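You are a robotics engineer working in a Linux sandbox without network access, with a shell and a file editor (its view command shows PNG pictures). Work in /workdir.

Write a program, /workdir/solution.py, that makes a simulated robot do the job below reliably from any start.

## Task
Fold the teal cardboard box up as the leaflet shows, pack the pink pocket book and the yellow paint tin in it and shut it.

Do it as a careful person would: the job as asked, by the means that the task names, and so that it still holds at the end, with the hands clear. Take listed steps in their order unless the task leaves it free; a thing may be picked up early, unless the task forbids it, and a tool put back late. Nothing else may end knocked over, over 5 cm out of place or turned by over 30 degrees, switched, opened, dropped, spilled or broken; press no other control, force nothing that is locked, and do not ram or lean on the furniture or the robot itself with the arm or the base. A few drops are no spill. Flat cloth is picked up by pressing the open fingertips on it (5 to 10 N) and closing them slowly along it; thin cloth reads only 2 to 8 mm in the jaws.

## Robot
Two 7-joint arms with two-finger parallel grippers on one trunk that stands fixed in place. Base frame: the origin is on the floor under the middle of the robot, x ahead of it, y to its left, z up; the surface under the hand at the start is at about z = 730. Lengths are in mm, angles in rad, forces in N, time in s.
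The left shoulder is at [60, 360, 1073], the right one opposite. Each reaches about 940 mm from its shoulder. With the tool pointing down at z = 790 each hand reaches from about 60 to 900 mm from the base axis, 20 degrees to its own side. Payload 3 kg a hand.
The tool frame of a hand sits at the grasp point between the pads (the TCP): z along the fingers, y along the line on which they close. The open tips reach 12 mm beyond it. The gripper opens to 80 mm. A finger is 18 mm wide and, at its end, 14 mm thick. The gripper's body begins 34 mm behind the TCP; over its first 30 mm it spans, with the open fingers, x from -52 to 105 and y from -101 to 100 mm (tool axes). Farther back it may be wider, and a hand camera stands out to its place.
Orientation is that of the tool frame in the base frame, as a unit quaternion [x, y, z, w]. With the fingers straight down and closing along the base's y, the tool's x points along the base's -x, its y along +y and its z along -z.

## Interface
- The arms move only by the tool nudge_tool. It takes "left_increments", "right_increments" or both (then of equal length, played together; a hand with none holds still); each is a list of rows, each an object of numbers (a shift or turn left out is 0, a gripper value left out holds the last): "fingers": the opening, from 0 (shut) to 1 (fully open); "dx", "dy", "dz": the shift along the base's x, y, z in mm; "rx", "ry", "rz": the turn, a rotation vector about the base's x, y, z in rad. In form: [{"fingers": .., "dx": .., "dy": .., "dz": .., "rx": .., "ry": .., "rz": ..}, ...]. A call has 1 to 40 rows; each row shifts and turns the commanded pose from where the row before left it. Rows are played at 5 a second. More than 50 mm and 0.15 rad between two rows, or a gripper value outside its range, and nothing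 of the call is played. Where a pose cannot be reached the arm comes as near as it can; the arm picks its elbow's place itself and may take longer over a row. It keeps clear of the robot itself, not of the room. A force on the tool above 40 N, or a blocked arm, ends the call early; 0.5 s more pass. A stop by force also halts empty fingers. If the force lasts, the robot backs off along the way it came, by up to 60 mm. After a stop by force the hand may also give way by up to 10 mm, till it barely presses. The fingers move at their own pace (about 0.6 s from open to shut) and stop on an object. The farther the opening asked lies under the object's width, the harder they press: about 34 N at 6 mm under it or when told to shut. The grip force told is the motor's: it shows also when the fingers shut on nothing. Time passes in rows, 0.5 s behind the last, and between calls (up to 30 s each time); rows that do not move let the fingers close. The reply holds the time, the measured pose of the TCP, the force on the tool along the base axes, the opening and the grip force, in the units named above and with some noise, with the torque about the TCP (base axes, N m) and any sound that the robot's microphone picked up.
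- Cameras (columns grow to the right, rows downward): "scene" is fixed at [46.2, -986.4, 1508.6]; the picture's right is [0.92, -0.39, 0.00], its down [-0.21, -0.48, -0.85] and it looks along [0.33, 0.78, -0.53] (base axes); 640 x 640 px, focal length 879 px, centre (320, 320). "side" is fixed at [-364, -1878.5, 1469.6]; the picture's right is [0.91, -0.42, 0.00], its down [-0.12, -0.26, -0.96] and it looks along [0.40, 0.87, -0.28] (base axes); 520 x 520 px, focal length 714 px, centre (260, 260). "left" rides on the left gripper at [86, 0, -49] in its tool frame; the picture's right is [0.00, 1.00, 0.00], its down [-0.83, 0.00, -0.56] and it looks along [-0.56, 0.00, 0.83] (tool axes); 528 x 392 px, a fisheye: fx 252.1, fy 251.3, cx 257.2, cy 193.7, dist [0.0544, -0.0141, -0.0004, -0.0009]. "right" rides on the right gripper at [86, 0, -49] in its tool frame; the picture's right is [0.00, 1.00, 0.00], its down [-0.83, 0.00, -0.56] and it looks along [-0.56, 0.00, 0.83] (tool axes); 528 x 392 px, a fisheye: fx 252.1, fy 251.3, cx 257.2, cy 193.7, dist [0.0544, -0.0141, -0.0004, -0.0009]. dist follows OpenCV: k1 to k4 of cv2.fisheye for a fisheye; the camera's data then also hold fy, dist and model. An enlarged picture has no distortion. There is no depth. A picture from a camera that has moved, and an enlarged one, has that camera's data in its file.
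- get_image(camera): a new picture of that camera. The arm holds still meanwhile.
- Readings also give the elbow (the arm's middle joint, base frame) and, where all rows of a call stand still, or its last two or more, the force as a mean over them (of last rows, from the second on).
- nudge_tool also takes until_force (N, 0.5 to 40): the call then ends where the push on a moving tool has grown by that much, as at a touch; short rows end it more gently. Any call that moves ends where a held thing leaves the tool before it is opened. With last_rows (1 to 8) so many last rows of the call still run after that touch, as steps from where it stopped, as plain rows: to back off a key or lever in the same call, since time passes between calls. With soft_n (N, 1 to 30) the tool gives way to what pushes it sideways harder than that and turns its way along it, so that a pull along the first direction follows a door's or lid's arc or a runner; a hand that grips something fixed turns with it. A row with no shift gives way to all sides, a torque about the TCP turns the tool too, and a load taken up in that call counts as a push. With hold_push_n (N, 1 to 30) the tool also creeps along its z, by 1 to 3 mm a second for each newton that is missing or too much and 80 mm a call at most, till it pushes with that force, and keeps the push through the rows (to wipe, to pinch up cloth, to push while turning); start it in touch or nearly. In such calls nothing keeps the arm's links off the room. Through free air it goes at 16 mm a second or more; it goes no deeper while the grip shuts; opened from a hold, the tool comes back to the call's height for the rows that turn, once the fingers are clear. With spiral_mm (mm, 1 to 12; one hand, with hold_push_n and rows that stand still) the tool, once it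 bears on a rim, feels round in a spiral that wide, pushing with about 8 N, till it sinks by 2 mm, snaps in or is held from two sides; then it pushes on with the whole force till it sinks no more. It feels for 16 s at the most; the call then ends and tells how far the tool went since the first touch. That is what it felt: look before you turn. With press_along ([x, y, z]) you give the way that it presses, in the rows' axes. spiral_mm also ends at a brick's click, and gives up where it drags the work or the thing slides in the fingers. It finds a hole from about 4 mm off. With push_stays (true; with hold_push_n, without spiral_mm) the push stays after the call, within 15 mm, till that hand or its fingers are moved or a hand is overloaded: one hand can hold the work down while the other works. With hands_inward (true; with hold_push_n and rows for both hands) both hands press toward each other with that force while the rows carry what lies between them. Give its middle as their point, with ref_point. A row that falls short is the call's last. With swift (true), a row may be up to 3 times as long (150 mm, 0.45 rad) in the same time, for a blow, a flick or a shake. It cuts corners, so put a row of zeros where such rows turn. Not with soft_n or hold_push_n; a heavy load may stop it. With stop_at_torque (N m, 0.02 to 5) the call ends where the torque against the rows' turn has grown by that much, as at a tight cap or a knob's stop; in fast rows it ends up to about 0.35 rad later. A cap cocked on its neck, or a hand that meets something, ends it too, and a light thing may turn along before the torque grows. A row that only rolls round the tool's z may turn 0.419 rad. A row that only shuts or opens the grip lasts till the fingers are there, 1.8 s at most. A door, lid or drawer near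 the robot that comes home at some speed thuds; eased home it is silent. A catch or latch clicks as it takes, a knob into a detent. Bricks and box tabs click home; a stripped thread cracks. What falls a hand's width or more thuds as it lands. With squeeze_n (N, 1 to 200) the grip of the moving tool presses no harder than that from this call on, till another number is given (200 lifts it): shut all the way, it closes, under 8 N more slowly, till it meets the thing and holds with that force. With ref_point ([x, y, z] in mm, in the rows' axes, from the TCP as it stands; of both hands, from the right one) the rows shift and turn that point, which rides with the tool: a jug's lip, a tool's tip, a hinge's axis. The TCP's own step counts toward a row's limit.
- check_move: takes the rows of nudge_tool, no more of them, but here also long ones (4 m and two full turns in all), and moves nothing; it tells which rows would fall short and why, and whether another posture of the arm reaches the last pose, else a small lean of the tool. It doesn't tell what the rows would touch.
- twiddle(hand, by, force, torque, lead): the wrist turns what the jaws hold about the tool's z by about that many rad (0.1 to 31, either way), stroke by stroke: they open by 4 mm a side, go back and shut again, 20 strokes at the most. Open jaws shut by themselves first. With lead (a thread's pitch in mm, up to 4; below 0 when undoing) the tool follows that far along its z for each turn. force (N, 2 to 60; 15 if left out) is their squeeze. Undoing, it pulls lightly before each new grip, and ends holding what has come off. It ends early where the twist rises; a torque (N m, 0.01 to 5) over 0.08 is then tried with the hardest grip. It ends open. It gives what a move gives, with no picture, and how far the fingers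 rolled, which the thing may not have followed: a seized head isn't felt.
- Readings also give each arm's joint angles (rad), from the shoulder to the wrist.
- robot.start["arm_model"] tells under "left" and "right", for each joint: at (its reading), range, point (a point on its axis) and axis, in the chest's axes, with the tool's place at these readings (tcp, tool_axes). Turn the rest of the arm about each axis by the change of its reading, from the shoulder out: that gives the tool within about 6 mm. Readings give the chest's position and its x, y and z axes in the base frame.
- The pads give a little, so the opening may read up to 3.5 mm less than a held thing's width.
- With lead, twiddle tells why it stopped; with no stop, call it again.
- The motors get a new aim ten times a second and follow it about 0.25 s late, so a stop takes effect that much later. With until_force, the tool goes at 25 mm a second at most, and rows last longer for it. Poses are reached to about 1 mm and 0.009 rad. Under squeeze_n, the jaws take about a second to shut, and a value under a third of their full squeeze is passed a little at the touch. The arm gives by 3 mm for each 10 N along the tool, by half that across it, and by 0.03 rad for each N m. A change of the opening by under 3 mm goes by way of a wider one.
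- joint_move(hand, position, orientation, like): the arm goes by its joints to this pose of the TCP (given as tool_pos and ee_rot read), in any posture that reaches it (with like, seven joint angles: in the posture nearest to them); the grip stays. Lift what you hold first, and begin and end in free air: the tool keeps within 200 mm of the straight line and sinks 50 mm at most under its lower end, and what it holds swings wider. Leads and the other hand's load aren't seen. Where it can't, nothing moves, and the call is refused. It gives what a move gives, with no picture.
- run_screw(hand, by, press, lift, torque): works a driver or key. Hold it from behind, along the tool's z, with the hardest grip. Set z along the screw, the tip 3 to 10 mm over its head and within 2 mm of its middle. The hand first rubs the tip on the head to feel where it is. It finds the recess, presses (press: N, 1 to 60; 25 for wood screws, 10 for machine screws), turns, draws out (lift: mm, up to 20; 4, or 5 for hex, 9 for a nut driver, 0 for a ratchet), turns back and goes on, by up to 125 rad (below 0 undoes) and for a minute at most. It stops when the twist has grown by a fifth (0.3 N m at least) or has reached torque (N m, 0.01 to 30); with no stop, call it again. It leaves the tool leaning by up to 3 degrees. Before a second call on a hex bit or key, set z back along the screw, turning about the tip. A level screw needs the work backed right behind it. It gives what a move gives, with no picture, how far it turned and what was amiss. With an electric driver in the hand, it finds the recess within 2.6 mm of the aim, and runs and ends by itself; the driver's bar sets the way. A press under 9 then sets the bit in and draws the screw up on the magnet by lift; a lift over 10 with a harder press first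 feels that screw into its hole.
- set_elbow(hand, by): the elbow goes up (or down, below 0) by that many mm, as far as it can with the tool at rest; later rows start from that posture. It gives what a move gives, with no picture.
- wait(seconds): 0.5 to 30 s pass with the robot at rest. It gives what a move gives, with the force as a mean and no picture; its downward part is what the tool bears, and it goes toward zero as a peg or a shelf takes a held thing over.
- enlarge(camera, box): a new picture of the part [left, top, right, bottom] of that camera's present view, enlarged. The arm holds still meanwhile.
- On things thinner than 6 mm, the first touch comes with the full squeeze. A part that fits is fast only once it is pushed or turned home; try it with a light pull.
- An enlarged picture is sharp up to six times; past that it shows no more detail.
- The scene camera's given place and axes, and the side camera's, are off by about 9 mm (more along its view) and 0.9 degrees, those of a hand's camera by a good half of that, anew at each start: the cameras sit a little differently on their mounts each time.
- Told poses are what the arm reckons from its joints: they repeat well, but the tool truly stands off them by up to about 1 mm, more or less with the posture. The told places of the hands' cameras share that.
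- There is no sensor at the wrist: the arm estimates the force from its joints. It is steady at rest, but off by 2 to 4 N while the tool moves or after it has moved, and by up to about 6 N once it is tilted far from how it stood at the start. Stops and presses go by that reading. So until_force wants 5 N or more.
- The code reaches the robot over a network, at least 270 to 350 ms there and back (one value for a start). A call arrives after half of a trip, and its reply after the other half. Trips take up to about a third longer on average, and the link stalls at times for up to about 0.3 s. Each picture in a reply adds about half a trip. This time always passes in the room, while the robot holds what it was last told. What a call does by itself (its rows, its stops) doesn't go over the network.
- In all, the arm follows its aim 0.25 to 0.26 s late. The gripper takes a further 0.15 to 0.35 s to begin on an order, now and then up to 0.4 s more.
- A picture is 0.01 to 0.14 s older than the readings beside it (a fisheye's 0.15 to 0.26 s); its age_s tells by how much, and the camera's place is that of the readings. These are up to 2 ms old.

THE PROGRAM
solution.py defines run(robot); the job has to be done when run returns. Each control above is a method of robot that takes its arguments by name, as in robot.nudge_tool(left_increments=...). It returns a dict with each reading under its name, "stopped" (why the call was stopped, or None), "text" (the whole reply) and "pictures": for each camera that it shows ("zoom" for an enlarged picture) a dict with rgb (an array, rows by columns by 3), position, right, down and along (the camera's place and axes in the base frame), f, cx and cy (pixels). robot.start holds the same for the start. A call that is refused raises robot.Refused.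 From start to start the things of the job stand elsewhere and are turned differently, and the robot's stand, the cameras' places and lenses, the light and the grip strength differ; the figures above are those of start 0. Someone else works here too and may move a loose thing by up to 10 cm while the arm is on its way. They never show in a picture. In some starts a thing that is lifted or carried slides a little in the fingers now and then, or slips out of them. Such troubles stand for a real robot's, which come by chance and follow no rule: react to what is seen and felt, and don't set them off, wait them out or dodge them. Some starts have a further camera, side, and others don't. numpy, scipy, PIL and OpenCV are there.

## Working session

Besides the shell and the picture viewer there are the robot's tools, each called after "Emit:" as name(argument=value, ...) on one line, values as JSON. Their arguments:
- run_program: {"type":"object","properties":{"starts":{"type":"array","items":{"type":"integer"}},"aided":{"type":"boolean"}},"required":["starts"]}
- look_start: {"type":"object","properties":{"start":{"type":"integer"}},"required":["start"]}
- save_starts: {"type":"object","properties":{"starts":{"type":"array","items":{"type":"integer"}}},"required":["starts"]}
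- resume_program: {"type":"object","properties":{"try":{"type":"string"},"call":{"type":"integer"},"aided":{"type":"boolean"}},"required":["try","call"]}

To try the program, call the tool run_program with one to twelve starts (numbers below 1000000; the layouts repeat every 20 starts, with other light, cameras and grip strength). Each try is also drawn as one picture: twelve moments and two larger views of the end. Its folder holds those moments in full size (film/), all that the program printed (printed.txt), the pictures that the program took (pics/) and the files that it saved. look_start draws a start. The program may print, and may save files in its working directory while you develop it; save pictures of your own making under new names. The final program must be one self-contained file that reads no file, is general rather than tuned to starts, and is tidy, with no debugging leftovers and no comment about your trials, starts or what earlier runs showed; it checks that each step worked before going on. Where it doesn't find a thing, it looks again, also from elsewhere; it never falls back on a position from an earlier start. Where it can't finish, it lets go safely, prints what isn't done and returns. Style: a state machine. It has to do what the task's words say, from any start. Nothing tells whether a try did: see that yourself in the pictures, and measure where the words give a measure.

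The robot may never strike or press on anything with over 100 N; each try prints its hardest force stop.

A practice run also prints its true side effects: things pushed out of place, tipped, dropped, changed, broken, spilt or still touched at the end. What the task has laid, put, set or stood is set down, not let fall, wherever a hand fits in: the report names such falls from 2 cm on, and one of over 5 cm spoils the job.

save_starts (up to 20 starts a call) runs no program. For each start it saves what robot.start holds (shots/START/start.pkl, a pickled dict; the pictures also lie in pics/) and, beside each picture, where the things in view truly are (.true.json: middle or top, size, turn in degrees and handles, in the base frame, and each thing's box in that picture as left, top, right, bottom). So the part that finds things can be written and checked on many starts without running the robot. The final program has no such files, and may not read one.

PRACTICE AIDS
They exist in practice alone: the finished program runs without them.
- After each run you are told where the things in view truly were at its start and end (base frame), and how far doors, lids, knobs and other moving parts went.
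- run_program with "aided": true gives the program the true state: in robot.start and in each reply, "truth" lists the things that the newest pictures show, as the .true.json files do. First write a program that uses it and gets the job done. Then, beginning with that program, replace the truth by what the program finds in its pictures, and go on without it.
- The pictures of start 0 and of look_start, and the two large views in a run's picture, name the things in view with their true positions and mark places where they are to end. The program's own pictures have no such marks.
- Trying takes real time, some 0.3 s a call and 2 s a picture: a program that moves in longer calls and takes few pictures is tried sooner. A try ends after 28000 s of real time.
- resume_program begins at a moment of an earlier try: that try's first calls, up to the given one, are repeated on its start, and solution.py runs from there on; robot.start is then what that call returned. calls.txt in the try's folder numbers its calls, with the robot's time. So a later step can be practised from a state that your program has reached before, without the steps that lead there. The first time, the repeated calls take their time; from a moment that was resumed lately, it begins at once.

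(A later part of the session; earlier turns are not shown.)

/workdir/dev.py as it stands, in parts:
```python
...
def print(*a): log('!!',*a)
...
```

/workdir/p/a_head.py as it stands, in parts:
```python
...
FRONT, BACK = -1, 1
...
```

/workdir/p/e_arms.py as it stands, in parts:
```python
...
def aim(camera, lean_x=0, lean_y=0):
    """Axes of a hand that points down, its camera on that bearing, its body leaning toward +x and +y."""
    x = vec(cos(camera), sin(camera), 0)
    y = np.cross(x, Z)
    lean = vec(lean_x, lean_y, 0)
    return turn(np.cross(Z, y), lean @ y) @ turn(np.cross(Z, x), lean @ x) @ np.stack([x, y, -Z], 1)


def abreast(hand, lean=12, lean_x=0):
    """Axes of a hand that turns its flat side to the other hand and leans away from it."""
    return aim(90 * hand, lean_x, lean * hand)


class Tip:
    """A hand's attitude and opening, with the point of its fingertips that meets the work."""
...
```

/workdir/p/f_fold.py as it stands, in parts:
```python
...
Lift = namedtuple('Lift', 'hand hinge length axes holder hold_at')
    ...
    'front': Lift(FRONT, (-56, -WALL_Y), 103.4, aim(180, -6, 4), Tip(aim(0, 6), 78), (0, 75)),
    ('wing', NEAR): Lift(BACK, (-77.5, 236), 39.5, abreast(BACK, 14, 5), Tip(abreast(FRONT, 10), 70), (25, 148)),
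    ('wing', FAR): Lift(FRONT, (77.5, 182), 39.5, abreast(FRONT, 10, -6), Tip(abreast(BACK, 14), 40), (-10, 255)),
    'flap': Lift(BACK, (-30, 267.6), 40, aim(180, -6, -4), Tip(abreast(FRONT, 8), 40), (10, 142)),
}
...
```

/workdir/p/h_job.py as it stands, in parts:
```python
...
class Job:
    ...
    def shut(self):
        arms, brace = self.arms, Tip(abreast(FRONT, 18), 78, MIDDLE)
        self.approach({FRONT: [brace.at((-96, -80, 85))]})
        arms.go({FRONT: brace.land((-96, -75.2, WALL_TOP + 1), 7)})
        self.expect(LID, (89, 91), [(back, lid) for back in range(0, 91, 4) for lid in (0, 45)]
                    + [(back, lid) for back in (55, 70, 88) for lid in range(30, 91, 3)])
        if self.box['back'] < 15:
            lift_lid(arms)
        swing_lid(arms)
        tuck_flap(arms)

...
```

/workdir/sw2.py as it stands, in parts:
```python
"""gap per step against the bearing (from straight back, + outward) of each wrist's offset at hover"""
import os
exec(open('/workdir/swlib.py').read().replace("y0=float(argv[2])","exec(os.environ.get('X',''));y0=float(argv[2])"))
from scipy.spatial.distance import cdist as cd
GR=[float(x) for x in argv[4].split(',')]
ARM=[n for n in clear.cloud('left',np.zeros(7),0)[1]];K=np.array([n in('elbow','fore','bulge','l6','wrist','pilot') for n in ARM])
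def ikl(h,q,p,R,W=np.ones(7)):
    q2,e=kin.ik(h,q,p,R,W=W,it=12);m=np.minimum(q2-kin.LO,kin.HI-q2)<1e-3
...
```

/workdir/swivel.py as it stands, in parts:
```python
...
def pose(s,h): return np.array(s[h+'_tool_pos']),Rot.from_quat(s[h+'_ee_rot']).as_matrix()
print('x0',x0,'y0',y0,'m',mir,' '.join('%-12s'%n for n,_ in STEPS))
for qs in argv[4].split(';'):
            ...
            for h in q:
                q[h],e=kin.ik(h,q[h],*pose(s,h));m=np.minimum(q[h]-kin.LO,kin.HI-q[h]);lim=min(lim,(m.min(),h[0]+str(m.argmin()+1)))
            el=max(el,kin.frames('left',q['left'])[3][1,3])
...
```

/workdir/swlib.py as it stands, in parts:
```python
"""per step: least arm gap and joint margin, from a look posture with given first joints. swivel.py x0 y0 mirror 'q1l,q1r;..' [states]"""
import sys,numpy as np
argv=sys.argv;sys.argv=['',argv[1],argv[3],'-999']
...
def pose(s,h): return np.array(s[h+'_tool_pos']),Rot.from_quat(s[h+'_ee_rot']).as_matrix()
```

```bash
cd /workdir && python3 - <<'E'
s=open('p/f_fold.py').read()
s=s.replace("Lift(BACK, (-77.5, 236), 39.5, abreast(BACK, 14, 5), Tip(abreast(FRONT, 10), 70), (25, 148))","Lift(FRONT, (-77.5, 182), 39.5, abreast(FRONT, 15, 6), Tip(abreast(BACK, 8), 40), (10, 255))")
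s=s.replace("Lift(FRONT, (77.5, 182), 39.5, abreast(FRONT, 10, -6), Tip(abreast(BACK, 14), 40), (-10, 255))","Lift(FRONT, (77.5, 182), 39.5, abreast(FRONT, 15, -6), Tip(abreast(BACK, 8), 40), (-10, 255))")
s=s.replace("Lift(BACK, (-30, 267.6), 40, aim(180, -6, -4), Tip(abreast(FRONT, 8), 40), (10, 142))","Lift(BACK, (20, 267.6), 40, aim(180, 4, -4), Tip(abreast(FRONT, 14), 60), (20, 138))")
open('p/f_fold.py','w').write(s)
s=open('p/h_job.py').read()
s=s.replace("(-96, -80, 85)","(96, -80, 85)").replace("(-96, -75.2,","(96, -75.2,")
open('p/h_job.py','w').write(s)
s=open('swivel.py').read()
i=s.index("print('x0'")
s='''import os
exec(open('/workdir/swlib.py').read().replace("y0=float(argv[2])","exec(os.environ.get('X',''));y0=float(argv[2])"))
def ikl(h,q,p,R,W=np.ones(7)):
    q2,e=kin.ik(h,q,p,R,W=W,it=12);m=np.minimum(q2-kin.LO,kin.HI-q2)<1e-3
    return kin.ik(h,q2,p,R,W=W*~m,it=20) if e>1e-3 else (q2,e)
'''+s[i:].replace("q[h],e=kin.ik(h,q[h],*pose(s,h))","q[h],e=ikl(h,q[h],*pose(s,h))").replace("%-12s","%-10s")
open('swivel.py','w').write(s)
E
cat > sw.sh <<'E'
cd /workdir; Q=$1; for a in "375 -30 1;380 30 -1" "460 -60 1;480 30 -1" "590 -60 1;540 30 -1"; do (python3 swivel.py ${a%;*} "$Q" $2 > tmp/m1.txt & python3 swivel.py ${a#*;} "$Q" $2 > tmp/m2.txt; wait); cat tmp/m1.txt tmp/m2.txt; done
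E
bash sw.sh '0.15,0.15;0,0;-0.15,-0.15'
```

```text
x0 375.0 y0 -30.0 m 1 SIDE-      SIDE+      SIDE-      EAR+-      EAR++      EAR-+      EAR--      ROLL       LATC       WING-      WING+      FLAP       SHUT      
0.15,0.15  elb 385      -65fobu8   -6bobl7    12bubu4    12blbl3    12blbl3    -2bubu3    -4wrbu3    2bobo9!r3  -          -63buwr7   -41bul67   -12bobl7   -8wrbu5!l4
0,0        elb 415      19bobo4    -6bobl7    29bobo4    12blbl3    12blbl3    12blbl3    -18wrbu3   2bobo9!r3  -          -48buwr7   -6bubu7    -12bobl7   5wrbu5!l4 
-0.15,-0.15 elb 539      19bobo4    -6bobl7    29bobo4    12blbl3    12blbl3    12blbl3    -18wrbu3   2bobo9!r3  -          -26buwr8   9blbo7     -12bobl7   15wrbu5!l4
x0 380.0 y0 30.0 m -1 SIDE-      SIDE+      SIDE-      EAR+-      EAR++      EAR-+      EAR--      ROLL       LATC       WING-      WING+      FLAP       SHUT      
0.15,0.15  elb 405      -11bufo5   -6blbo7    14bubu4    12blbl3    12blbl3    2bubu3     -18l6wr3!l6 2bobo9     -          -61wrbu7   -33bubu5   -12blbo7   -8buwr5!r4
0,0        elb 373      19bobo4    -6blbo7    29bobo4    12blbl3    12blbl3    12blbl3    -13buwr3   2bobo9!l3  -          -46wrbu8   -2bubu7    -12blbo7   5buwr5!r4 
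-0.15,-0.15 elb 384      19bobo4    -6blbo7    29bobo4    12blbl3    12blbl3    12blbl3    -11buwr3   2bobo9!l3  -          -24wrbu8   9bobl7     -12blbo7!r7 -24bubu13!r3
x0 460.0 y0 -60.0 m 1 SIDE-      SIDE+      SIDE-      EAR+-      EAR++      EAR-+      EAR--      ROLL       LATC       WING-      WING+      FLAP       SHUT      
0.15,0.15  elb 359      12fobu7    -6bobl7    25bubu4    7bubu3     12blbl3    7bubu3     -7wrbu3    2bobo9     -          -30buwr8   -1bubu7    -12bobl7   -23wrbu5  
0,0        elb 371      19bobo4    -6bobl7    29bobo4    12blbl3    12blbl3    12blbl3    8wrbu3     2bobo9     -          -15buwr8   9blbo7     -12bobl7   -9wrbu5   
-0.15,-0.15 elb 381      19bobo4    -6bobl7    29bobo4    12blbl3    12blbl3    12blbl3    12blbl3    2bobo9     -          -1buwr2    9blbo7     -12bobl7   7wrbu5    
x0 480.0 y0 30.0 m -1 SIDE-      SIDE+      SIDE-      EAR+-      EAR++      EAR-+      EAR--      ROLL       LATC       WING-      WING+      FLAP       SHUT      
0.15,0.15  elb 349      2wrbu7     -6blbo7    15wrbu4    6bubu3     9bubu3     12blbl3    12blbl3    2bobo9     -          -41wrbu8   -13bubu7   -12blbo7   -14bubu13 
0,0        elb 371      15wrbu7    -6blbo7    26wrbu4    12blbl3    12blbl3    12blbl3    12blbl3    2bobo9     -          -29wrbu8   9bobl7     -12blbo7   8buwr5    
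-0.15,-0.15 elb 393      19bobo4    -6blbo7    29bobo4    12blbl3    12blbl3    12blbl3    12blbl3    2bobo9     -          -16wrbu8   9bobl7     -12blbo7   17blbl13  
x0 590.0 y0 -60.0 m 1 SIDE-      SIDE+      SIDE-      EAR+-      EAR++      EAR-+      EAR--      ROLL       LATC       WING-      WING+      FLAP       SHUT      
0.15,0.15  elb 335      -0buwr7    -6bobl7    15buwr4    -16bubu3   -4bubu3    1bubu3     12blbl3    2bobo9     -          -28buwr8   -21bubu7   -12bobl7   -11wrbu5  
0,0        elb 355      10buwr7    -6bobl7    23buwr4    5bubu3     12bubu3    12blbl3    12blbl3    2bobo9     -          -16buwr8   3bubu7     -12bobl7   1wrbu5    
-0.15,-0.15 elb 376      19bobo4    -6bobl7    29bobo4    12blbl3    12blbl3    12blbl3    12blbl3    2bobo9     -          -4buwr2    9blbo7     -12bobl7   14wrbu5   
x0 540.0 y0 30.0 m -1 SIDE-      SIDE+      SIDE-      EAR+-      EAR++      EAR-+      EAR--      ROLL       LATC       WING-      WING+      FLAP       SHUT      
0.15,0.15  elb 349      -5wrbu7    -6blbo7    10wrbu4    -5bubu3    -1bubu3    12blbl3    12blbl3    2bobo9     -          -38wrbu8   -20bubu7   -12blbo7   -13bubu13 
0,0        elb 371      7wrbu7     -6blbo7    20wrbu4    12blbl3    12blbl3    12blbl3    12blbl3    2bobo9     -          -27wrbu8   5bubu7     -12blbo7   10buwr5   
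-0.15,-0.15 elb 395      19wrbu7    -6blbo7    29bobo4    12blbl3    12blbl3    12blbl3    12blbl3    2bobo9     -          -15wrbu8   9bobl7     -12blbo7   17blbl13  
```

```bash
cd /workdir && ls && wc -l p/*.py && cat p/a_head.py p/b_box.py p/e_arms.py
```

```text
build.py
c.sh
clear.py
dev.py
gaps.py
kin.py
l.sh
last.sh
m.sh
mk.sh
mock.py
mont.py
off.py
p
pics
runs
s.sh
shots
solution.py
src
start0
sw.sh
sw2.py
swivel.py
swlib.py
tmp
   47 p/a_head.py
  115 p/b_box.py
  147 p/c_view.py
  114 p/d_room.py
  168 p/e_arms.py
  192 p/f_fold.py
   97 p/g_pack.py
  369 p/h_job.py
 1249 total
"""Fold the teal mailer box, pack the pocket book and the paint tin in it, and shut it.

Lengths are in mm and angles in degrees. The box frame has its origin on the table under the
middle of the box's floor, x away from the robot, y toward the lid and z up. It is mirrored when
the lid lies to the robot's right, so one description of each step serves both cases. FRONT is
the hand on the front wall's side and BACK the hand on the lid's side.
"""
import re
from collections import Counter, namedtuple
from contextlib import suppress
from enum import Enum

import cv2
import numpy as np
from scipy.ndimage import map_coordinates
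from scipy.optimize import least_squares
from scipy.spatial.distance import cdist
from scipy.spatial.transform import Rotation

X, Y, Z = np.eye(3)
NEAR, FAR = -1, 1
FRONT, BACK = -1, 1
TABLE_Z = 730.0
CARD = 3.0


def vec(*numbers):
    return np.array(numbers, float)


def cos(angle):
    return np.cos(np.radians(angle))


def sin(angle):
    return np.sin(np.radians(angle))


def wrap(angle, period=360):
    return (angle + period / 2) % period - period / 2


def turn(axis, angle):
    """Matrix of a turn about a unit axis."""
    return cv2.Rodrigues(np.radians(angle) * vec(*axis))[0]


# ---------------------------------------------------------------- the box's shape

class Panel:
    """A flat, convex part of the blank. Its outline begins with the two ends of its crease."""

    def __init__(self, parent, outline):
        self.parent = parent
        self.corners = np.array([(x, y, CARD / 2) for x, y in outline])
        edges = np.roll(self.corners, -1, 0) - self.corners
        lengths = np.linalg.norm(edges, axis=1)
        normals = np.cross(edges, Z) / lengths[:, None]
        self.normals = normals * np.sign((self.corners[0] - self.corners.mean(0)) @ normals[0])
        self.axis = np.cross(Z, self.normals[0])
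        marks = [(i, along / length) for i, length in enumerate(lengths)
                 for along in np.linspace(3, length - 3, int(length / 6))]
        self.rim = np.array([self.corners[i] + share * edges[i] for i, share in marks])
        self.rim_normals = np.array([self.normals[i] for i, _ in marks])


def symmetric(half):
    """Outline of a panel on the blank's long axis, from the half with positive x."""
    mirrored = [(-x, y) for x, y in half]
    return mirrored[:1] + half + mirrored[:0:-1]


def blank_panels():
    panels = {
        'floor': Panel(None, symmetric([(81.5, -76.6), (81.5, 76.7)])),
        'front': Panel('floor', symmetric([(82.7, -76.6), (82.7, -124.6)])),
        'top': Panel('front', symmetric([(78.5, -124.6), (78.5, -131.3)])),
        'inner': Panel('top', symmetric([(78.5, -131.3), (76.2, -177.2)])),
        'back': Panel('floor', symmetric([(82.7, 76.7), (82.7, 124.6)])),
        'lid': Panel('back', symmetric([(77.5, 124.6), (77.5, 267.6)])),
        'flap': Panel('lid', symmetric([(72, 267.6), (60.5, 307.5)])),
    }
    for side in (NEAR, FAR):
        for name, parent, outline in (
                (('side', side), 'floor', [(81.5, -73), (81.5, 73), (129.5, 73), (129.5, -73)]),
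                (('ear', side, FRONT), ('side', side),
                 [(85, -73), (128, -73), (128, -112), (117.5, -132.7), (85, -132.7)]),
                (('ear', side, BACK), ('side', side),
                 [(85, 73), (128, 73), (128, 108.5), (118, 128.2), (85, 128.2)]),
                (('tab', side), 'inner', [(29, -177.2), (61, -177.2), (60, -180.2), (30, -180.2)]),
                (('wing', side), 'lid',
                 [(77.5, 260.8), (77.5, 130.6), (86, 132), (100, 144.8), (117.5, 174), (117.5, 245.3)])):
            panels[name] = Panel(parent, [(side * x, y) for x, y in outline])
    return panels


PANELS = blank_panels()


class Box:
    """Where the box lies ('x', 'y', 'yaw') and how far each panel is folded."""

    def __init__(self, state):
        self.state = {**dict.fromkeys(PANELS, 0.0), **state}
        self.origin = vec(state['x'], state['y'], TABLE_Z)
        self.mirror = 1 if cos(state['yaw']) > 0 else -1
        self.axes = turn(Z, state['yaw']) @ np.diag([self.mirror, 1, 1])

    def __getitem__(self, name):
        return self.state[name]

    def changed(self, values):
        return Box({**self.state, **dict(values)})

    def to_base(self, points):
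        return self.origin + points @ self.axes.T

    def from_base(self, points):
        return (points - self.origin) @ self.axes

    def frames(self):
        """For each panel, the turn and shift that take its flat points to the base frame."""
        frames = {None: (self.axes, self.origin)}
        for name, panel in PANELS.items():
            axes, shift = frames[panel.parent]
            folded = axes @ turn(panel.axis, self[name])
            frames[name] = folded, shift + (axes - folded) @ panel.corners[0]
        return frames

    def corners(self):
        frames = self.frames()
        return np.concatenate([panel.corners @ frames[name][0].T + frames[name][1]
                               for name, panel in PANELS.items()])

    def cast(self, eye, rays):
        """How far each ray goes to the card, and whether it meets a teal face or a cut edge."""
        depth, teal = np.full(len(rays), np.inf), np.zeros(len(rays), bool)
        frames = self.frames()
        for name, panel in PANELS.items():
            axes, shift = frames[name]
            normals = np.vstack([Z, -Z, panel.normals])
            offsets = np.r_[CARD, 0, np.sum(panel.normals * panel.corners, 1)]
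            speed = rays @ axes @ normals.T + 1e-12
            reach = (offsets - normals @ ((eye - shift) @ axes)) / speed
            entries = np.where(speed < 0, reach, 0)
            entry = entries.max(1)
            hit = (entry < np.where(speed > 0, reach, np.inf).min(1)) & (entry < depth)
            depth[hit] = entry[hit]
            teal[hit] = np.isin(entries[hit].argmax(1), PRINTED[name])
        return depth, teal


def printed_faces(name):
    """Faces of a panel's slab that are teal: its two sides and the edges that are creases."""
    panel = PANELS[name]
    children = [child for child in PANELS.values() if child.parent == name]
    return [0, 1, 2] + [2 + np.argmin(panel.normals @ child.normals[0]) for child in children]


PRINTED = {name: printed_faces(name) for name in PANELS}




# ---------------------------------------------------------------- the arms

TIP = 12.2          # from the TCP to the end of a finger
FINGER = 13.5       # thickness of a fingertip
AJAR = 6            # opening of a hand that pushes
FAST = 40           # mm in a row, through free air
MIDDLE = vec(0, 0, TIP)
NOSE = vec(-9, 0, TIP)
ROOM = Box({'x': 0, 'y': 0, 'yaw': 0})
RIGHT, LEFT = FRONT, BACK

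Pose = namedtuple('Pose', 'place axes width step', defaults=(None, FAST))


class Trouble(Exception):
    """A step did not go as planned."""


def aim(camera, lean_x=0, lean_y=0):
    """Axes of a hand that points down, its camera on that bearing, its body leaning toward +x and +y."""
    x = vec(cos(camera), sin(camera), 0)
    y = np.cross(x, Z)
    lean = vec(lean_x, lean_y, 0)
    return turn(np.cross(Z, y), lean @ y) @ turn(np.cross(Z, x), lean @ x) @ np.stack([x, y, -Z], 1)


def abreast(hand, lean=12, lean_x=0):
    """Axes of a hand that turns its flat side to the other hand and leans away from it."""
    return aim(90 * hand, lean_x, lean * hand)


class Tip:
    """A hand's attitude and opening, with the point of its fingertips that meets the work."""

    def __init__(self, axes, width, point=None):
        lowest = vec(-8.3 * np.clip(20 * axes[2, 0], -1, 1), 0, TIP)
        self.axes, self.width, self.point = axes, width, lowest if point is None else point

    def flank(self, toward, thickness=FINGER):
        """The same hand, touching with the outside of the finger that lies that way."""
        aside = np.sign(self.axes[:, 1] @ toward) * (self.width / 2 + thickness)
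        return Tip(self.axes, self.width, self.point + aside * Y)

    def at(self, place, step=FAST, width=None):
        width = self.width if width is None else width
        return Pose(vec(*place) - self.axes @ self.point, self.axes, width, step)

    def land(self, place, depth):
        """A way down onto a surface that slows as it nears and ends pressing that deep."""
        stages = (30, FAST), (7, 12), (1, 3), (-depth, 1.5)
        return [self.at(vec(*place) + height * Z, step) for height, step in stages]


def interpolate(start, goals):
    """One pose for each row of the way through the goals."""
    poses = []
    for goal in goals:
        shift, twist = goal.place - start.place, Rotation.from_matrix(goal.axes @ start.axes.T).as_rotvec()
        count = max(1, int(np.ceil(max(np.linalg.norm(shift) / goal.step, np.linalg.norm(twist) / 0.13))))
        poses += [Pose(start.place + share * shift, cv2.Rodrigues(share * twist)[0] @ start.axes, goal.width)
                  for share in np.arange(1, count + 1) / count]
        start = goal
    return poses


class Arms:
    """Moves the hands through poses given in a frame, which is a box or the ROOM."""

    def __init__(self, robot):
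        self.robot, self.readings, self.frame = robot, dict(robot.start), ROOM
        self.mounts = {arm: np.zeros(6) for arm in ('left', 'right')}
        self.aims = {arm: self.reading(arm) for arm in self.mounts}
        self.clicks = 0

    def call(self, control, **arguments):
        reply = getattr(self.robot, control)(**arguments)
        self.readings.update(reply)
        self.clicks += reply['text'].count('click')
        return reply

    def arm(self, hand):
        return 'left' if hand * self.frame.mirror == LEFT else 'right'

    def reading(self, arm):
        axes = Rotation.from_quat(self.readings[arm + '_ee_rot']).as_matrix()
        return Pose(vec(*self.readings[arm + '_tool_pos']), axes, self.readings[arm + '_width'])

    def to_base(self, pose):
        axes = self.frame.axes @ pose.axes * (1, self.frame.mirror, 1)
        return pose._replace(place=self.frame.to_base(pose.place), axes=axes)

    def from_base(self, pose):
        axes = self.frame.axes.T @ pose.axes * (1, self.frame.mirror, 1)
        return pose._replace(place=self.frame.from_base(pose.place), axes=axes)

    def aimed(self, hand):
        return self.from_base(self.aims[self.arm(hand)])

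    def measured(self, hand):
        return self.from_base(self.reading(self.arm(hand)))

    def touch(self, hand, tip):
        pose = self.measured(hand)
        return pose.place + pose.axes @ tip.point

    def force(self, hand):
        return vec(*self.readings[self.arm(hand) + '_force']) @ self.frame.axes

    def shifted(self, hand, shift, step=FAST, width=None):
        pose = self.aimed(hand)
        return Pose(pose.place + shift, pose.axes, pose.width if width is None else width, step)

    def rise(self, hand, height, width=None):
        """A way straight up off the work, slow at first, to that height or more."""
        lift = max(12, height - self.aimed(hand).place[2])
        return [self.shifted(hand, 12 * Z, 4, width), self.shifted(hand, lift * Z, 25, width)]

    def rows(self, arm, poses):
        rows = []
        for pose in poses:
            last, self.aims[arm] = self.aims[arm], pose
            twist = Rotation.from_matrix(pose.axes @ last.axes.T).as_rotvec()
            values = map(float, [*(pose.place - last.place), *twist, np.clip(pose.width / 80, 0, 1)])
            rows.append(dict(zip(('dx', 'dy', 'dz', 'rx', 'ry', 'rz', 'fingers'), values)))
        return rows

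    def go(self, ways, patience=4, **options):
        """Move each hand through its poses, taking the way up again after a passing stop.

        Gives True if the way ended early at a touch that until_force asked for.
        """
        paths = {self.arm(hand): interpolate(self.aims[self.arm(hand)], map(self.to_base, way))
                 for hand, way in ways.items()}
        stuck_with = np.inf
        while any(paths.values()):
            left = max(map(len, paths.values()))
            paths = {arm: path + path[-1:] * (left - len(path)) for arm, path in paths.items()}
            rows = {arm + '_increments': self.rows(arm, path[:40]) for arm, path in paths.items()}
            reply = self.call('nudge_tool', **rows, **options)
            halt = re.search(r'stopped in row (\d+)|\(row (\d+):.*short by', reply['text'])
            if not (halt or reply['stopped']):
                paths = {arm: path[40:] for arm, path in paths.items()}
                continue
            played = min(int(halt[1] or halt[2]) if halt else 40, left) - 1
            paths = {arm: paths[arm][played:] if arm in paths else [pose] for arm, pose in self.aims.items()}
            self.aims = {arm: self.reading(arm)._replace(width=path[0].width) for arm, path in paths.items()}
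            if 'until_force' in options:
                return True
            if not patience or left - played >= stuck_with:
                raise Trouble(reply['stopped'] or 'a pose is out of reach')
            patience, stuck_with = patience - 1, left - played
            returns = {arm: interpolate(self.aims[arm], [path[0]._replace(step=5)]) for arm, path in paths.items()}
            count = max(map(len, returns.values()))
            paths = {arm: (returns[arm] + path[:1] * count)[:count] + path[1:] for arm, path in paths.items()}
        return False

    def wait(self, seconds):
        self.call('wait', seconds=seconds)

    def view(self, hand):
        arm = self.arm(hand)
        picture = self.call('get_image', camera=arm)['pictures'][arm]
        return View(arm, picture, self.reading(arm), self.mounts[arm])

    def views(self):
        return [self.view(FRONT), self.view(BACK)]
```

```bash
cd /workdir && cat p/f_fold.py p/g_pack.py
```

```text
# ---------------------------------------------------------------- folding

SIDE_X, WALL_Y, WALL_TOP = 81.5, 76.7, 51
SPRING_BACK = 0.62      # share of a crease's turn that stays

Lift = namedtuple('Lift', 'hand hinge length axes holder hold_at')
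LIFTS = {
    ('side', NEAR): Lift(FRONT, (-SIDE_X, -28), 48, abreast(FRONT, 12, 5), Tip(abreast(BACK), 36), (46, 28)),
    ('side', FAR): Lift(BACK, (SIDE_X, 28), 48, abreast(BACK, 12, -5), Tip(abreast(FRONT), 36), (-46, -28)),
    'front': Lift(FRONT, (-56, -WALL_Y), 103.4, aim(180, -6, 4), Tip(aim(0, 6), 78), (0, 75)),
    ('wing', NEAR): Lift(FRONT, (-77.5, 182), 39.5, abreast(FRONT, 15, 6), Tip(abreast(BACK, 8), 40), (10, 255)),
    ('wing', FAR): Lift(FRONT, (77.5, 182), 39.5, abreast(FRONT, 15, -6), Tip(abreast(BACK, 8), 40), (-10, 255)),
    'flap': Lift(BACK, (20, 267.6), 40, aim(180, 4, -4), Tip(abreast(FRONT, 14), 60), (20, 138)),
}


class Crease:
    """A panel that turns up from the table, and the hand that works it with the outside of a finger."""

    def __init__(self, arms, panel):
        self.arms, self.lift = arms, LIFTS[panel]
        self.hand, self.length = self.lift.hand, self.lift.length
        self.hinge, self.outward = vec(*self.lift.hinge, 0), -PANELS[panel].normals[0]
        self.tip = Tip(self.lift.axes, AJAR).flank(-self.outward)

    def at(self, out, up, step=FAST):
        return self.tip.at(self.hinge + out * self.outward + up * Z, step)

    def behind(self, angle, preload=0, step=FAST):
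        """The finger holding the panel at that angle: against its rim, or on its face once past upright."""
        reach, overlap = (self.length - preload, 9) if angle < 87 else (self.length - 9, 0)
        up = reach * sin(angle) + CARD / 2 * (1 - cos(angle)) - overlap
        return self.at(reach * cos(angle) + CARD / 2 * sin(angle), max(2.5, up), step)

    def hover(self):
        return {self.hand: [self.at(self.length + 5, 62)],
                -self.hand: [self.lift.holder.at((*self.lift.hold_at, 70))]}

    def hold(self):
        self.arms.go({-self.hand: self.lift.holder.land((*self.lift.hold_at, CARD), 11)})

    def pick(self, top=50, preloads=(5, 5)):
        """Raise the flat panel by pressing on its cut edge and drawing the finger up along its arc."""
        arms, hand, length = self.arms, self.hand, self.length
        arms.go({hand: self.tip.land(self.hinge + (length + 5) * self.outward, 2)})
        self.hinge[2] = arms.touch(hand, self.tip)[2]
        climb = max(0, 0.3 * (arms.frame.axes @ self.outward)[0])
        arms.go({hand: [self.at(length + 5, -0.2), self.at(length, -0.2, 2),
                        self.at(length - preloads[0], -0.2 - climb * preloads[0], 1.5)]})
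        rim = (arms.touch(hand, self.tip) - self.hinge) @ self.outward
        self.hinge += (rim + 1 - length) * self.outward

        def arc(angle, preload):
            reach = length - preload
            return self.at(reach * cos(angle) + CARD / 2 * sin(angle) - 1,
                           reach * sin(angle) + CARD / 2 * (1 - cos(angle)) - climb * preload * cos(angle))

        arms.go({hand: [arc(angle, np.interp(angle, (2, top), preloads)) for angle in np.linspace(2, top, 13)]})
        lifted = (arms.measured(hand).place - arms.aimed(hand).place) @ self.outward > 1.3
        arms.go({hand: [arc(top * share, preloads[0] / 2) for share in (0.85, 0.7, 0.55)]
                 + [self.at(length + out, length * 0.35) for out in (1, 4)]})
        return lifted

    def fold(self, start, top, dwell):
        """Push the raised panel over to the top angle, let the crease set, and ease off."""
        start = max(14, start - 6)
        self.arms.go({self.hand: [self.behind(start, -7), self.behind(start, 0, 3)]
                      + [self.behind(angle, np.interp(angle, (30, 75), (4, 0))) for angle in np.arange(start, top, 7)]
                      + [self.behind(top)]})
        if dwell:
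            self.arms.wait(dwell)
        free = 0.42 * top - 8
        self.arms.go({self.hand: [self.behind(angle) for angle in np.linspace(top - 10, free, 8)]
                      + [self.at(self.length * cos(free) + 3, self.length + 14)]})


def wall_grip(hand, side, height, width, step=FAST):
    tip = Tip(abreast(hand, 12, 3 * side), width)
    return tip.at((side * (SIDE_X + 0.05 * height), 38 * hand, height), step)


def grip_wall(arms, hand, side):
    arms.go({hand: [wall_grip(hand, side, 16, 26, 15)] + [wall_grip(hand, side, 16, 0)] * 4})
    if not 0.5 < arms.measured(hand).width < 6:
        raise Trouble('the side wall is not between the fingers')


def ear_finger(side, end, angle, height=30, gap=0, step=FAST):
    along, across = vec(-side * sin(angle), end * cos(angle), 0), vec(side * cos(angle), end * sin(angle), 0)
    gap += CARD / 2 + 17 * abs(cos(angle)) + 9 * abs(sin(angle))
    return Tip(abreast(end, 8), AJAR, MIDDLE).at(vec(83 * side, 73 * end, height) + 40 * along + gap * across, step)


def fold_ear(arms, side, end, top):
    def sweep(first, last, count):
        return [ear_finger(side, end, angle) for angle in np.linspace(first, last, count)]

    arms.go({end: [ear_finger(side, end, -15, 30, 8, 12)] + sweep(-10, 90, 9) + sweep(100, top, 7)
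             + sweep(top, top, 14) + sweep(top - 15, 70, 6) + [ear_finger(side, end, 70, 62)]})


def roll_front(arms, crease, start):
    """Stand the front wall up, lead its inner part over the ears, and pinch the two together."""
    x, hinge_y, _ = crease.hinge
    length = crease.length

    def pad(y, z, width, roll=0, lean=-6, step=FAST):
        """The hand placed by the pad of the finger that ends up inside the box."""
        return Tip(aim(180, lean, roll), width).flank(Y, 0).at((x, y, z), step)

    def rising(angle, preload, step=FAST):
        reach = length - preload
        return pad(hinge_y - reach * cos(angle) - CARD / 2 * sin(angle) - 14, max(3, reach * sin(angle) - 11), 52,
                   step=step)

    def curling(angle, reach):
        bend = vec(hinge_y, WALL_TOP - CARD / 2) + 6.7 * vec(sin(angle / 2), cos(angle / 2))
        return bend + reach * vec(sin(angle), cos(angle)) + CARD / 2 * vec(-cos(angle), sin(angle))

    start = np.clip(start - 4, 10, 60)
    arms.go({FRONT: [rising(start, -10)] * 4 + [rising(start, 0, 4)]
             + [rising(angle, np.interp(angle, (10, 60), (1, 4))) for angle in np.arange(start + 4, 91, 5)]})
    arms.go({FRONT: [pad(*(curling(angle, 40) - (14, 0)), 52) for angle in range(20, 91, 10)]
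             + [pad(*curling(angle, 34), width, step=4)
                for angle, width in ((105, 54), (120, 48), (135, 38), (150, 28))]})
    arms.go({BACK: arms.rise(BACK, 75) + [arms.shifted(BACK, (30, 90, 80))]})
    arms.go({FRONT: [pad(-50, 16, 34, 4, 0, 3), pad(-53, 7, 32, 8, 0, 3)]})
    for width, roll in (27, 8), (23, 6.5), (19, 5), (15, 3), (11, 1), (7, 0), (3, -1), (0, -2):
        span = max(width, 9.7)
        pose = pad(-78 + span - 18 * sin(max(roll, 0)), 8, span, roll, 0)
        arms.go({FRONT: [pose._replace(width=width)] * 2})
    if arms.measured(FRONT).width > 13:
        raise Trouble('the inner wall is jammed')
    arms.go({FRONT: [pad(-68.3, 8, 9.7, 0, 0)._replace(width=0)]})


def latch_front(arms):
    """Press the doubled wall down till its tabs click into the floor."""
    tip = Tip(aim(180), 0)
    arms.go({FRONT: [tip.at((0, -73, 75))] + tip.land((0, -73, WALL_TOP), 0) + [tip.at((0, -73, 43), 1)] * 3})


def lift_lid(arms):
    """Pull the flat lid up by its near wing, so that it stays off the table."""
    def grip(angle, width, height=31, step=FAST):
        place = -76, WALL_Y + 153 * cos(angle) - height * sin(angle), \
            CARD / 2 + (153 + angle / 30) * sin(angle) + height * cos(angle)
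        return Tip(aim(90, 3, -0.55 * angle), width, 3 * Z).at(place, step)

    arms.go({BACK: [grip(0, 26, 74), grip(0, 26, step=15)] + [grip(0, 0)] * 5}, squeeze_n=15)
    arms.go({BACK: [grip(angle, 0) for angle in [*np.linspace(3, 62, 16), *np.linspace(56, 32, 5)]]
             + [grip(32, 26)] * 4 + [grip(32, 26, 79, 15)]})


def lid_finger(slope, reach, depth=0, step=FAST, lean=10, width=50, x=0):
    """The fingers on the outside of the lid, that far from its hinge, when the back wall stands."""
    place = x, WALL_Y - reach * cos(slope) + CARD / 2 * sin(slope), \
        WALL_TOP - CARD / 2 + reach * sin(slope) + CARD / 2 * cos(slope) - depth
    return Tip(abreast(BACK, lean), width, NOSE).at(place, step)


def swing_lid(arms):
    """Push the raised lid from behind till the back wall stands and the lid slopes over the box."""
    tip = Tip(abreast(BACK, 3), 30, NOSE)

    def rising(angle, gap=0, step=FAST):
        return tip.at((34, WALL_Y + (192.4 + gap) * cos(angle), 191 * sin(angle) - 12.5), step)

    arms.go({BACK: [tip.at((34, 290, 150)), rising(14, 12), rising(14, 0, 5)]
             + [rising(angle) for angle in np.linspace(17, 90, 20)]
             + [lid_finger(slope, np.interp(slope, (30, 60), (105, 132)), lean=3, width=30, x=34)
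                for slope in np.linspace(86, 40, 10)]
             + [lid_finger(40, 80, 0, 8), lid_finger(38, 45, 1, 8)]}, squeeze_n=200)


def tuck_flap(arms):
    """Lower the lid with one hand while the other bends the flap in past the front wall."""
    def nose(y, z, step=FAST):
        return Tip(abreast(FRONT, 10), 44, NOSE).at((0, y, z), step)

    arms.go({FRONT: [arms.shifted(FRONT, 12 * Z, 4), arms.shifted(FRONT, (0, -50, 14), 30)]})
    arms.go({BACK: [lid_finger(slope, 45, 1.5, 2) for slope in (32, 26, 21)], FRONT: [nose(-115, 64)]})
    arms.go({FRONT: [nose(-95, 64)] + [nose(y, z, 3) for y, z in ((-86, 63), (-78, 59), (-70, 56.5), (-64, 56))]})
    arms.go({BACK: [lid_finger(14, 45, 3, 1.5), lid_finger(10, 45, 3.5, 1.5)]})
    arms.go({FRONT: [nose(-72, 56, 3), nose(-90, 60, 20)]})
    arms.go({BACK: [lid_finger(5, 45, 4, 1.5), lid_finger(0, 45, 4, 1.5)]})
    arms.go({FRONT: [nose(-80, 75), nose(-48, 70), nose(-48, 50, 3)]})
    arms.wait(15)
    arms.go({BACK: [arms.shifted(BACK, 12 * Z, 2), arms.shifted(BACK, (0, 50, 60))]})
    arms.go({FRONT: [arms.shifted(FRONT, 24 * Z, 2)]})


# ---------------------------------------------------------------- moving things about

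GRIP_HEIGHT = 8         # of the fingertips over an item's underside
CARRY_HEIGHT = 64       # of an item's underside, over the walls
HAND_REACH = 105        # from the TCP to the ends of the gripper's body
SLOTS = {BOOK: -31, TIN: 42}        # where each item lies in the box, along y
LANDINGS = {BOOK: -12, TIN: 42}     # where it is set down, with room for the fingers
WORK_AREAS = (((-180, -140), (180, 275)), ((-85, -190), (85, 317)),
              ((-80, -282), (-32, 0)), ((-54, 0), (-6, 358)))


def work_pose(box, table):
    """The box as it is to lie: square to the robot, clear of the table's edges and of the leaflet."""
    y = table.right + (245 if box.mirror > 0 else 340)
    beyond = table.leaflet[np.abs((table.leaflet[:, 1] - y) * box.mirror - 100) < 100, 0]
    x = min(np.clip(470, table.near + 160, table.near + 200), beyond.min(initial=np.inf) - 225)
    return box.changed({'x': max(x, table.near + 148), 'y': y, 'yaw': box['yaw'] - wrap(box['yaw'], 180)})


def distance(box, other):
    return np.linalg.norm(box.corners() - other.corners(), axis=1).max()


def dragging(pose, pivot, shift, angle):
    """The way of a hand that moves with a thing, which shifts and turns about its pivot."""
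    count = 1 + int(max(np.linalg.norm(shift) / 7, abs(angle) / 2.5))
    return [pose._replace(place=pivot + share * shift + turn(Z, share * angle) @ (pose.place - pivot),
                          axes=turn(Z, share * angle) @ pose.axes, step=FAST)
            for share in [*np.linspace(0, 1, count + 1), 1]]


def in_the_way(item, spot, box):
    points = box.from_base(footprint(item, spot))[:, :2]
    return any(np.all((points > low) & (points < high), 1).any() for low, high in WORK_AREAS)


def in_box(spot, box):
    return np.all(np.abs(box.from_base(spot.place)[:2]) < 65)


def slot(item, box):
    return Spot(box.to_base(vec(0, SLOTS[item], CARD)), box['yaw'], True)


def in_slot(item, spot, box):
    x, y, _ = box.from_base(footprint(item, spot)).T
    return spot.whole and np.abs(x).max() < 69 and np.abs(y - SLOTS[item]).max() < item.width / 2 + 5


def gap(points, others):
    return cdist(points[:, :2], others[:, :2]).min(initial=np.inf)


def graspable(item, spot, box, table, neighbour, spare=0):
    """Whether the hand has room to take the item; neighbour covers the other item."""
    across = turn(Z, spot.yaw)[:, 1]
    fingers = spot.place + np.outer((item.width / 2 + vec(8, 22, 8, 22)) * (1, 1, -1, -1), across)
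    above = spot.place + 1000 * Z
    return (spot.place[1] < table.left - HAND_REACH - spare
            and gap(spot.place[None], table.leaflet) > 80 + spare
            and gap(fingers, neighbour) > 13 + spare
            and box.cast(above, (fingers - above) / 1000)[0].min() > 993)


def free_spot(item, spot, box, table, neighbour):
    """The nearest place on the table to which the item can slide, to lie handy and out of the way."""
    shifts = lattice(np.arange(-200, 201, 10), np.arange(-200, 201, 10)).reshape(-1, 3)
    covered = footprint(item, spot)
    room = min(10, gap(covered, neighbour))
    for shift in sorted(shifts, key=np.linalg.norm):
        goal = spot._replace(place=spot.place + shift)
        if (goal.place[0] > table.near + 70 and graspable(item, goal, box, table, neighbour, 12)
                and not in_the_way(item._replace(length=item.length + 20, width=item.width + 20), goal, box)
                and all(gap(covered + share * shift, neighbour) >= room for share in np.linspace(0.2, 1, 5))):
            return goal
    raise Trouble(f'there is no free place for the {item.name}')


def bearing(place, yaw):
    """The bearing of the left hand's camera along that line which its wrist can take there."""
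    least = 100 + np.degrees(np.arctan2(place[1] - 360, place[0] - 60))
    return least + (yaw - least) % 180


def holds(arms, hand, item):
    return abs(arms.measured(hand).width - item.width + 1) < 6


def set_down(arms, hand, item, tip, place):
    """Lower the held item till it stands on something, and let go of it."""
    place = vec(*place) + GRIP_HEIGHT * Z
    arms.go({hand: [tip.at(place + 12 * Z, 5), tip.at(place - 4 * Z, 2)]}, until_force=7)
    if holds(arms, hand, item) and arms.touch(hand, tip)[2] > place[2] + 13:
        raise Trouble(f'the {item.name} met something on its way down')
    arms.go({hand: [arms.shifted(hand, 0, width=item.width + 6)] * 4 + arms.rise(hand, 80, item.width + 6)})
```

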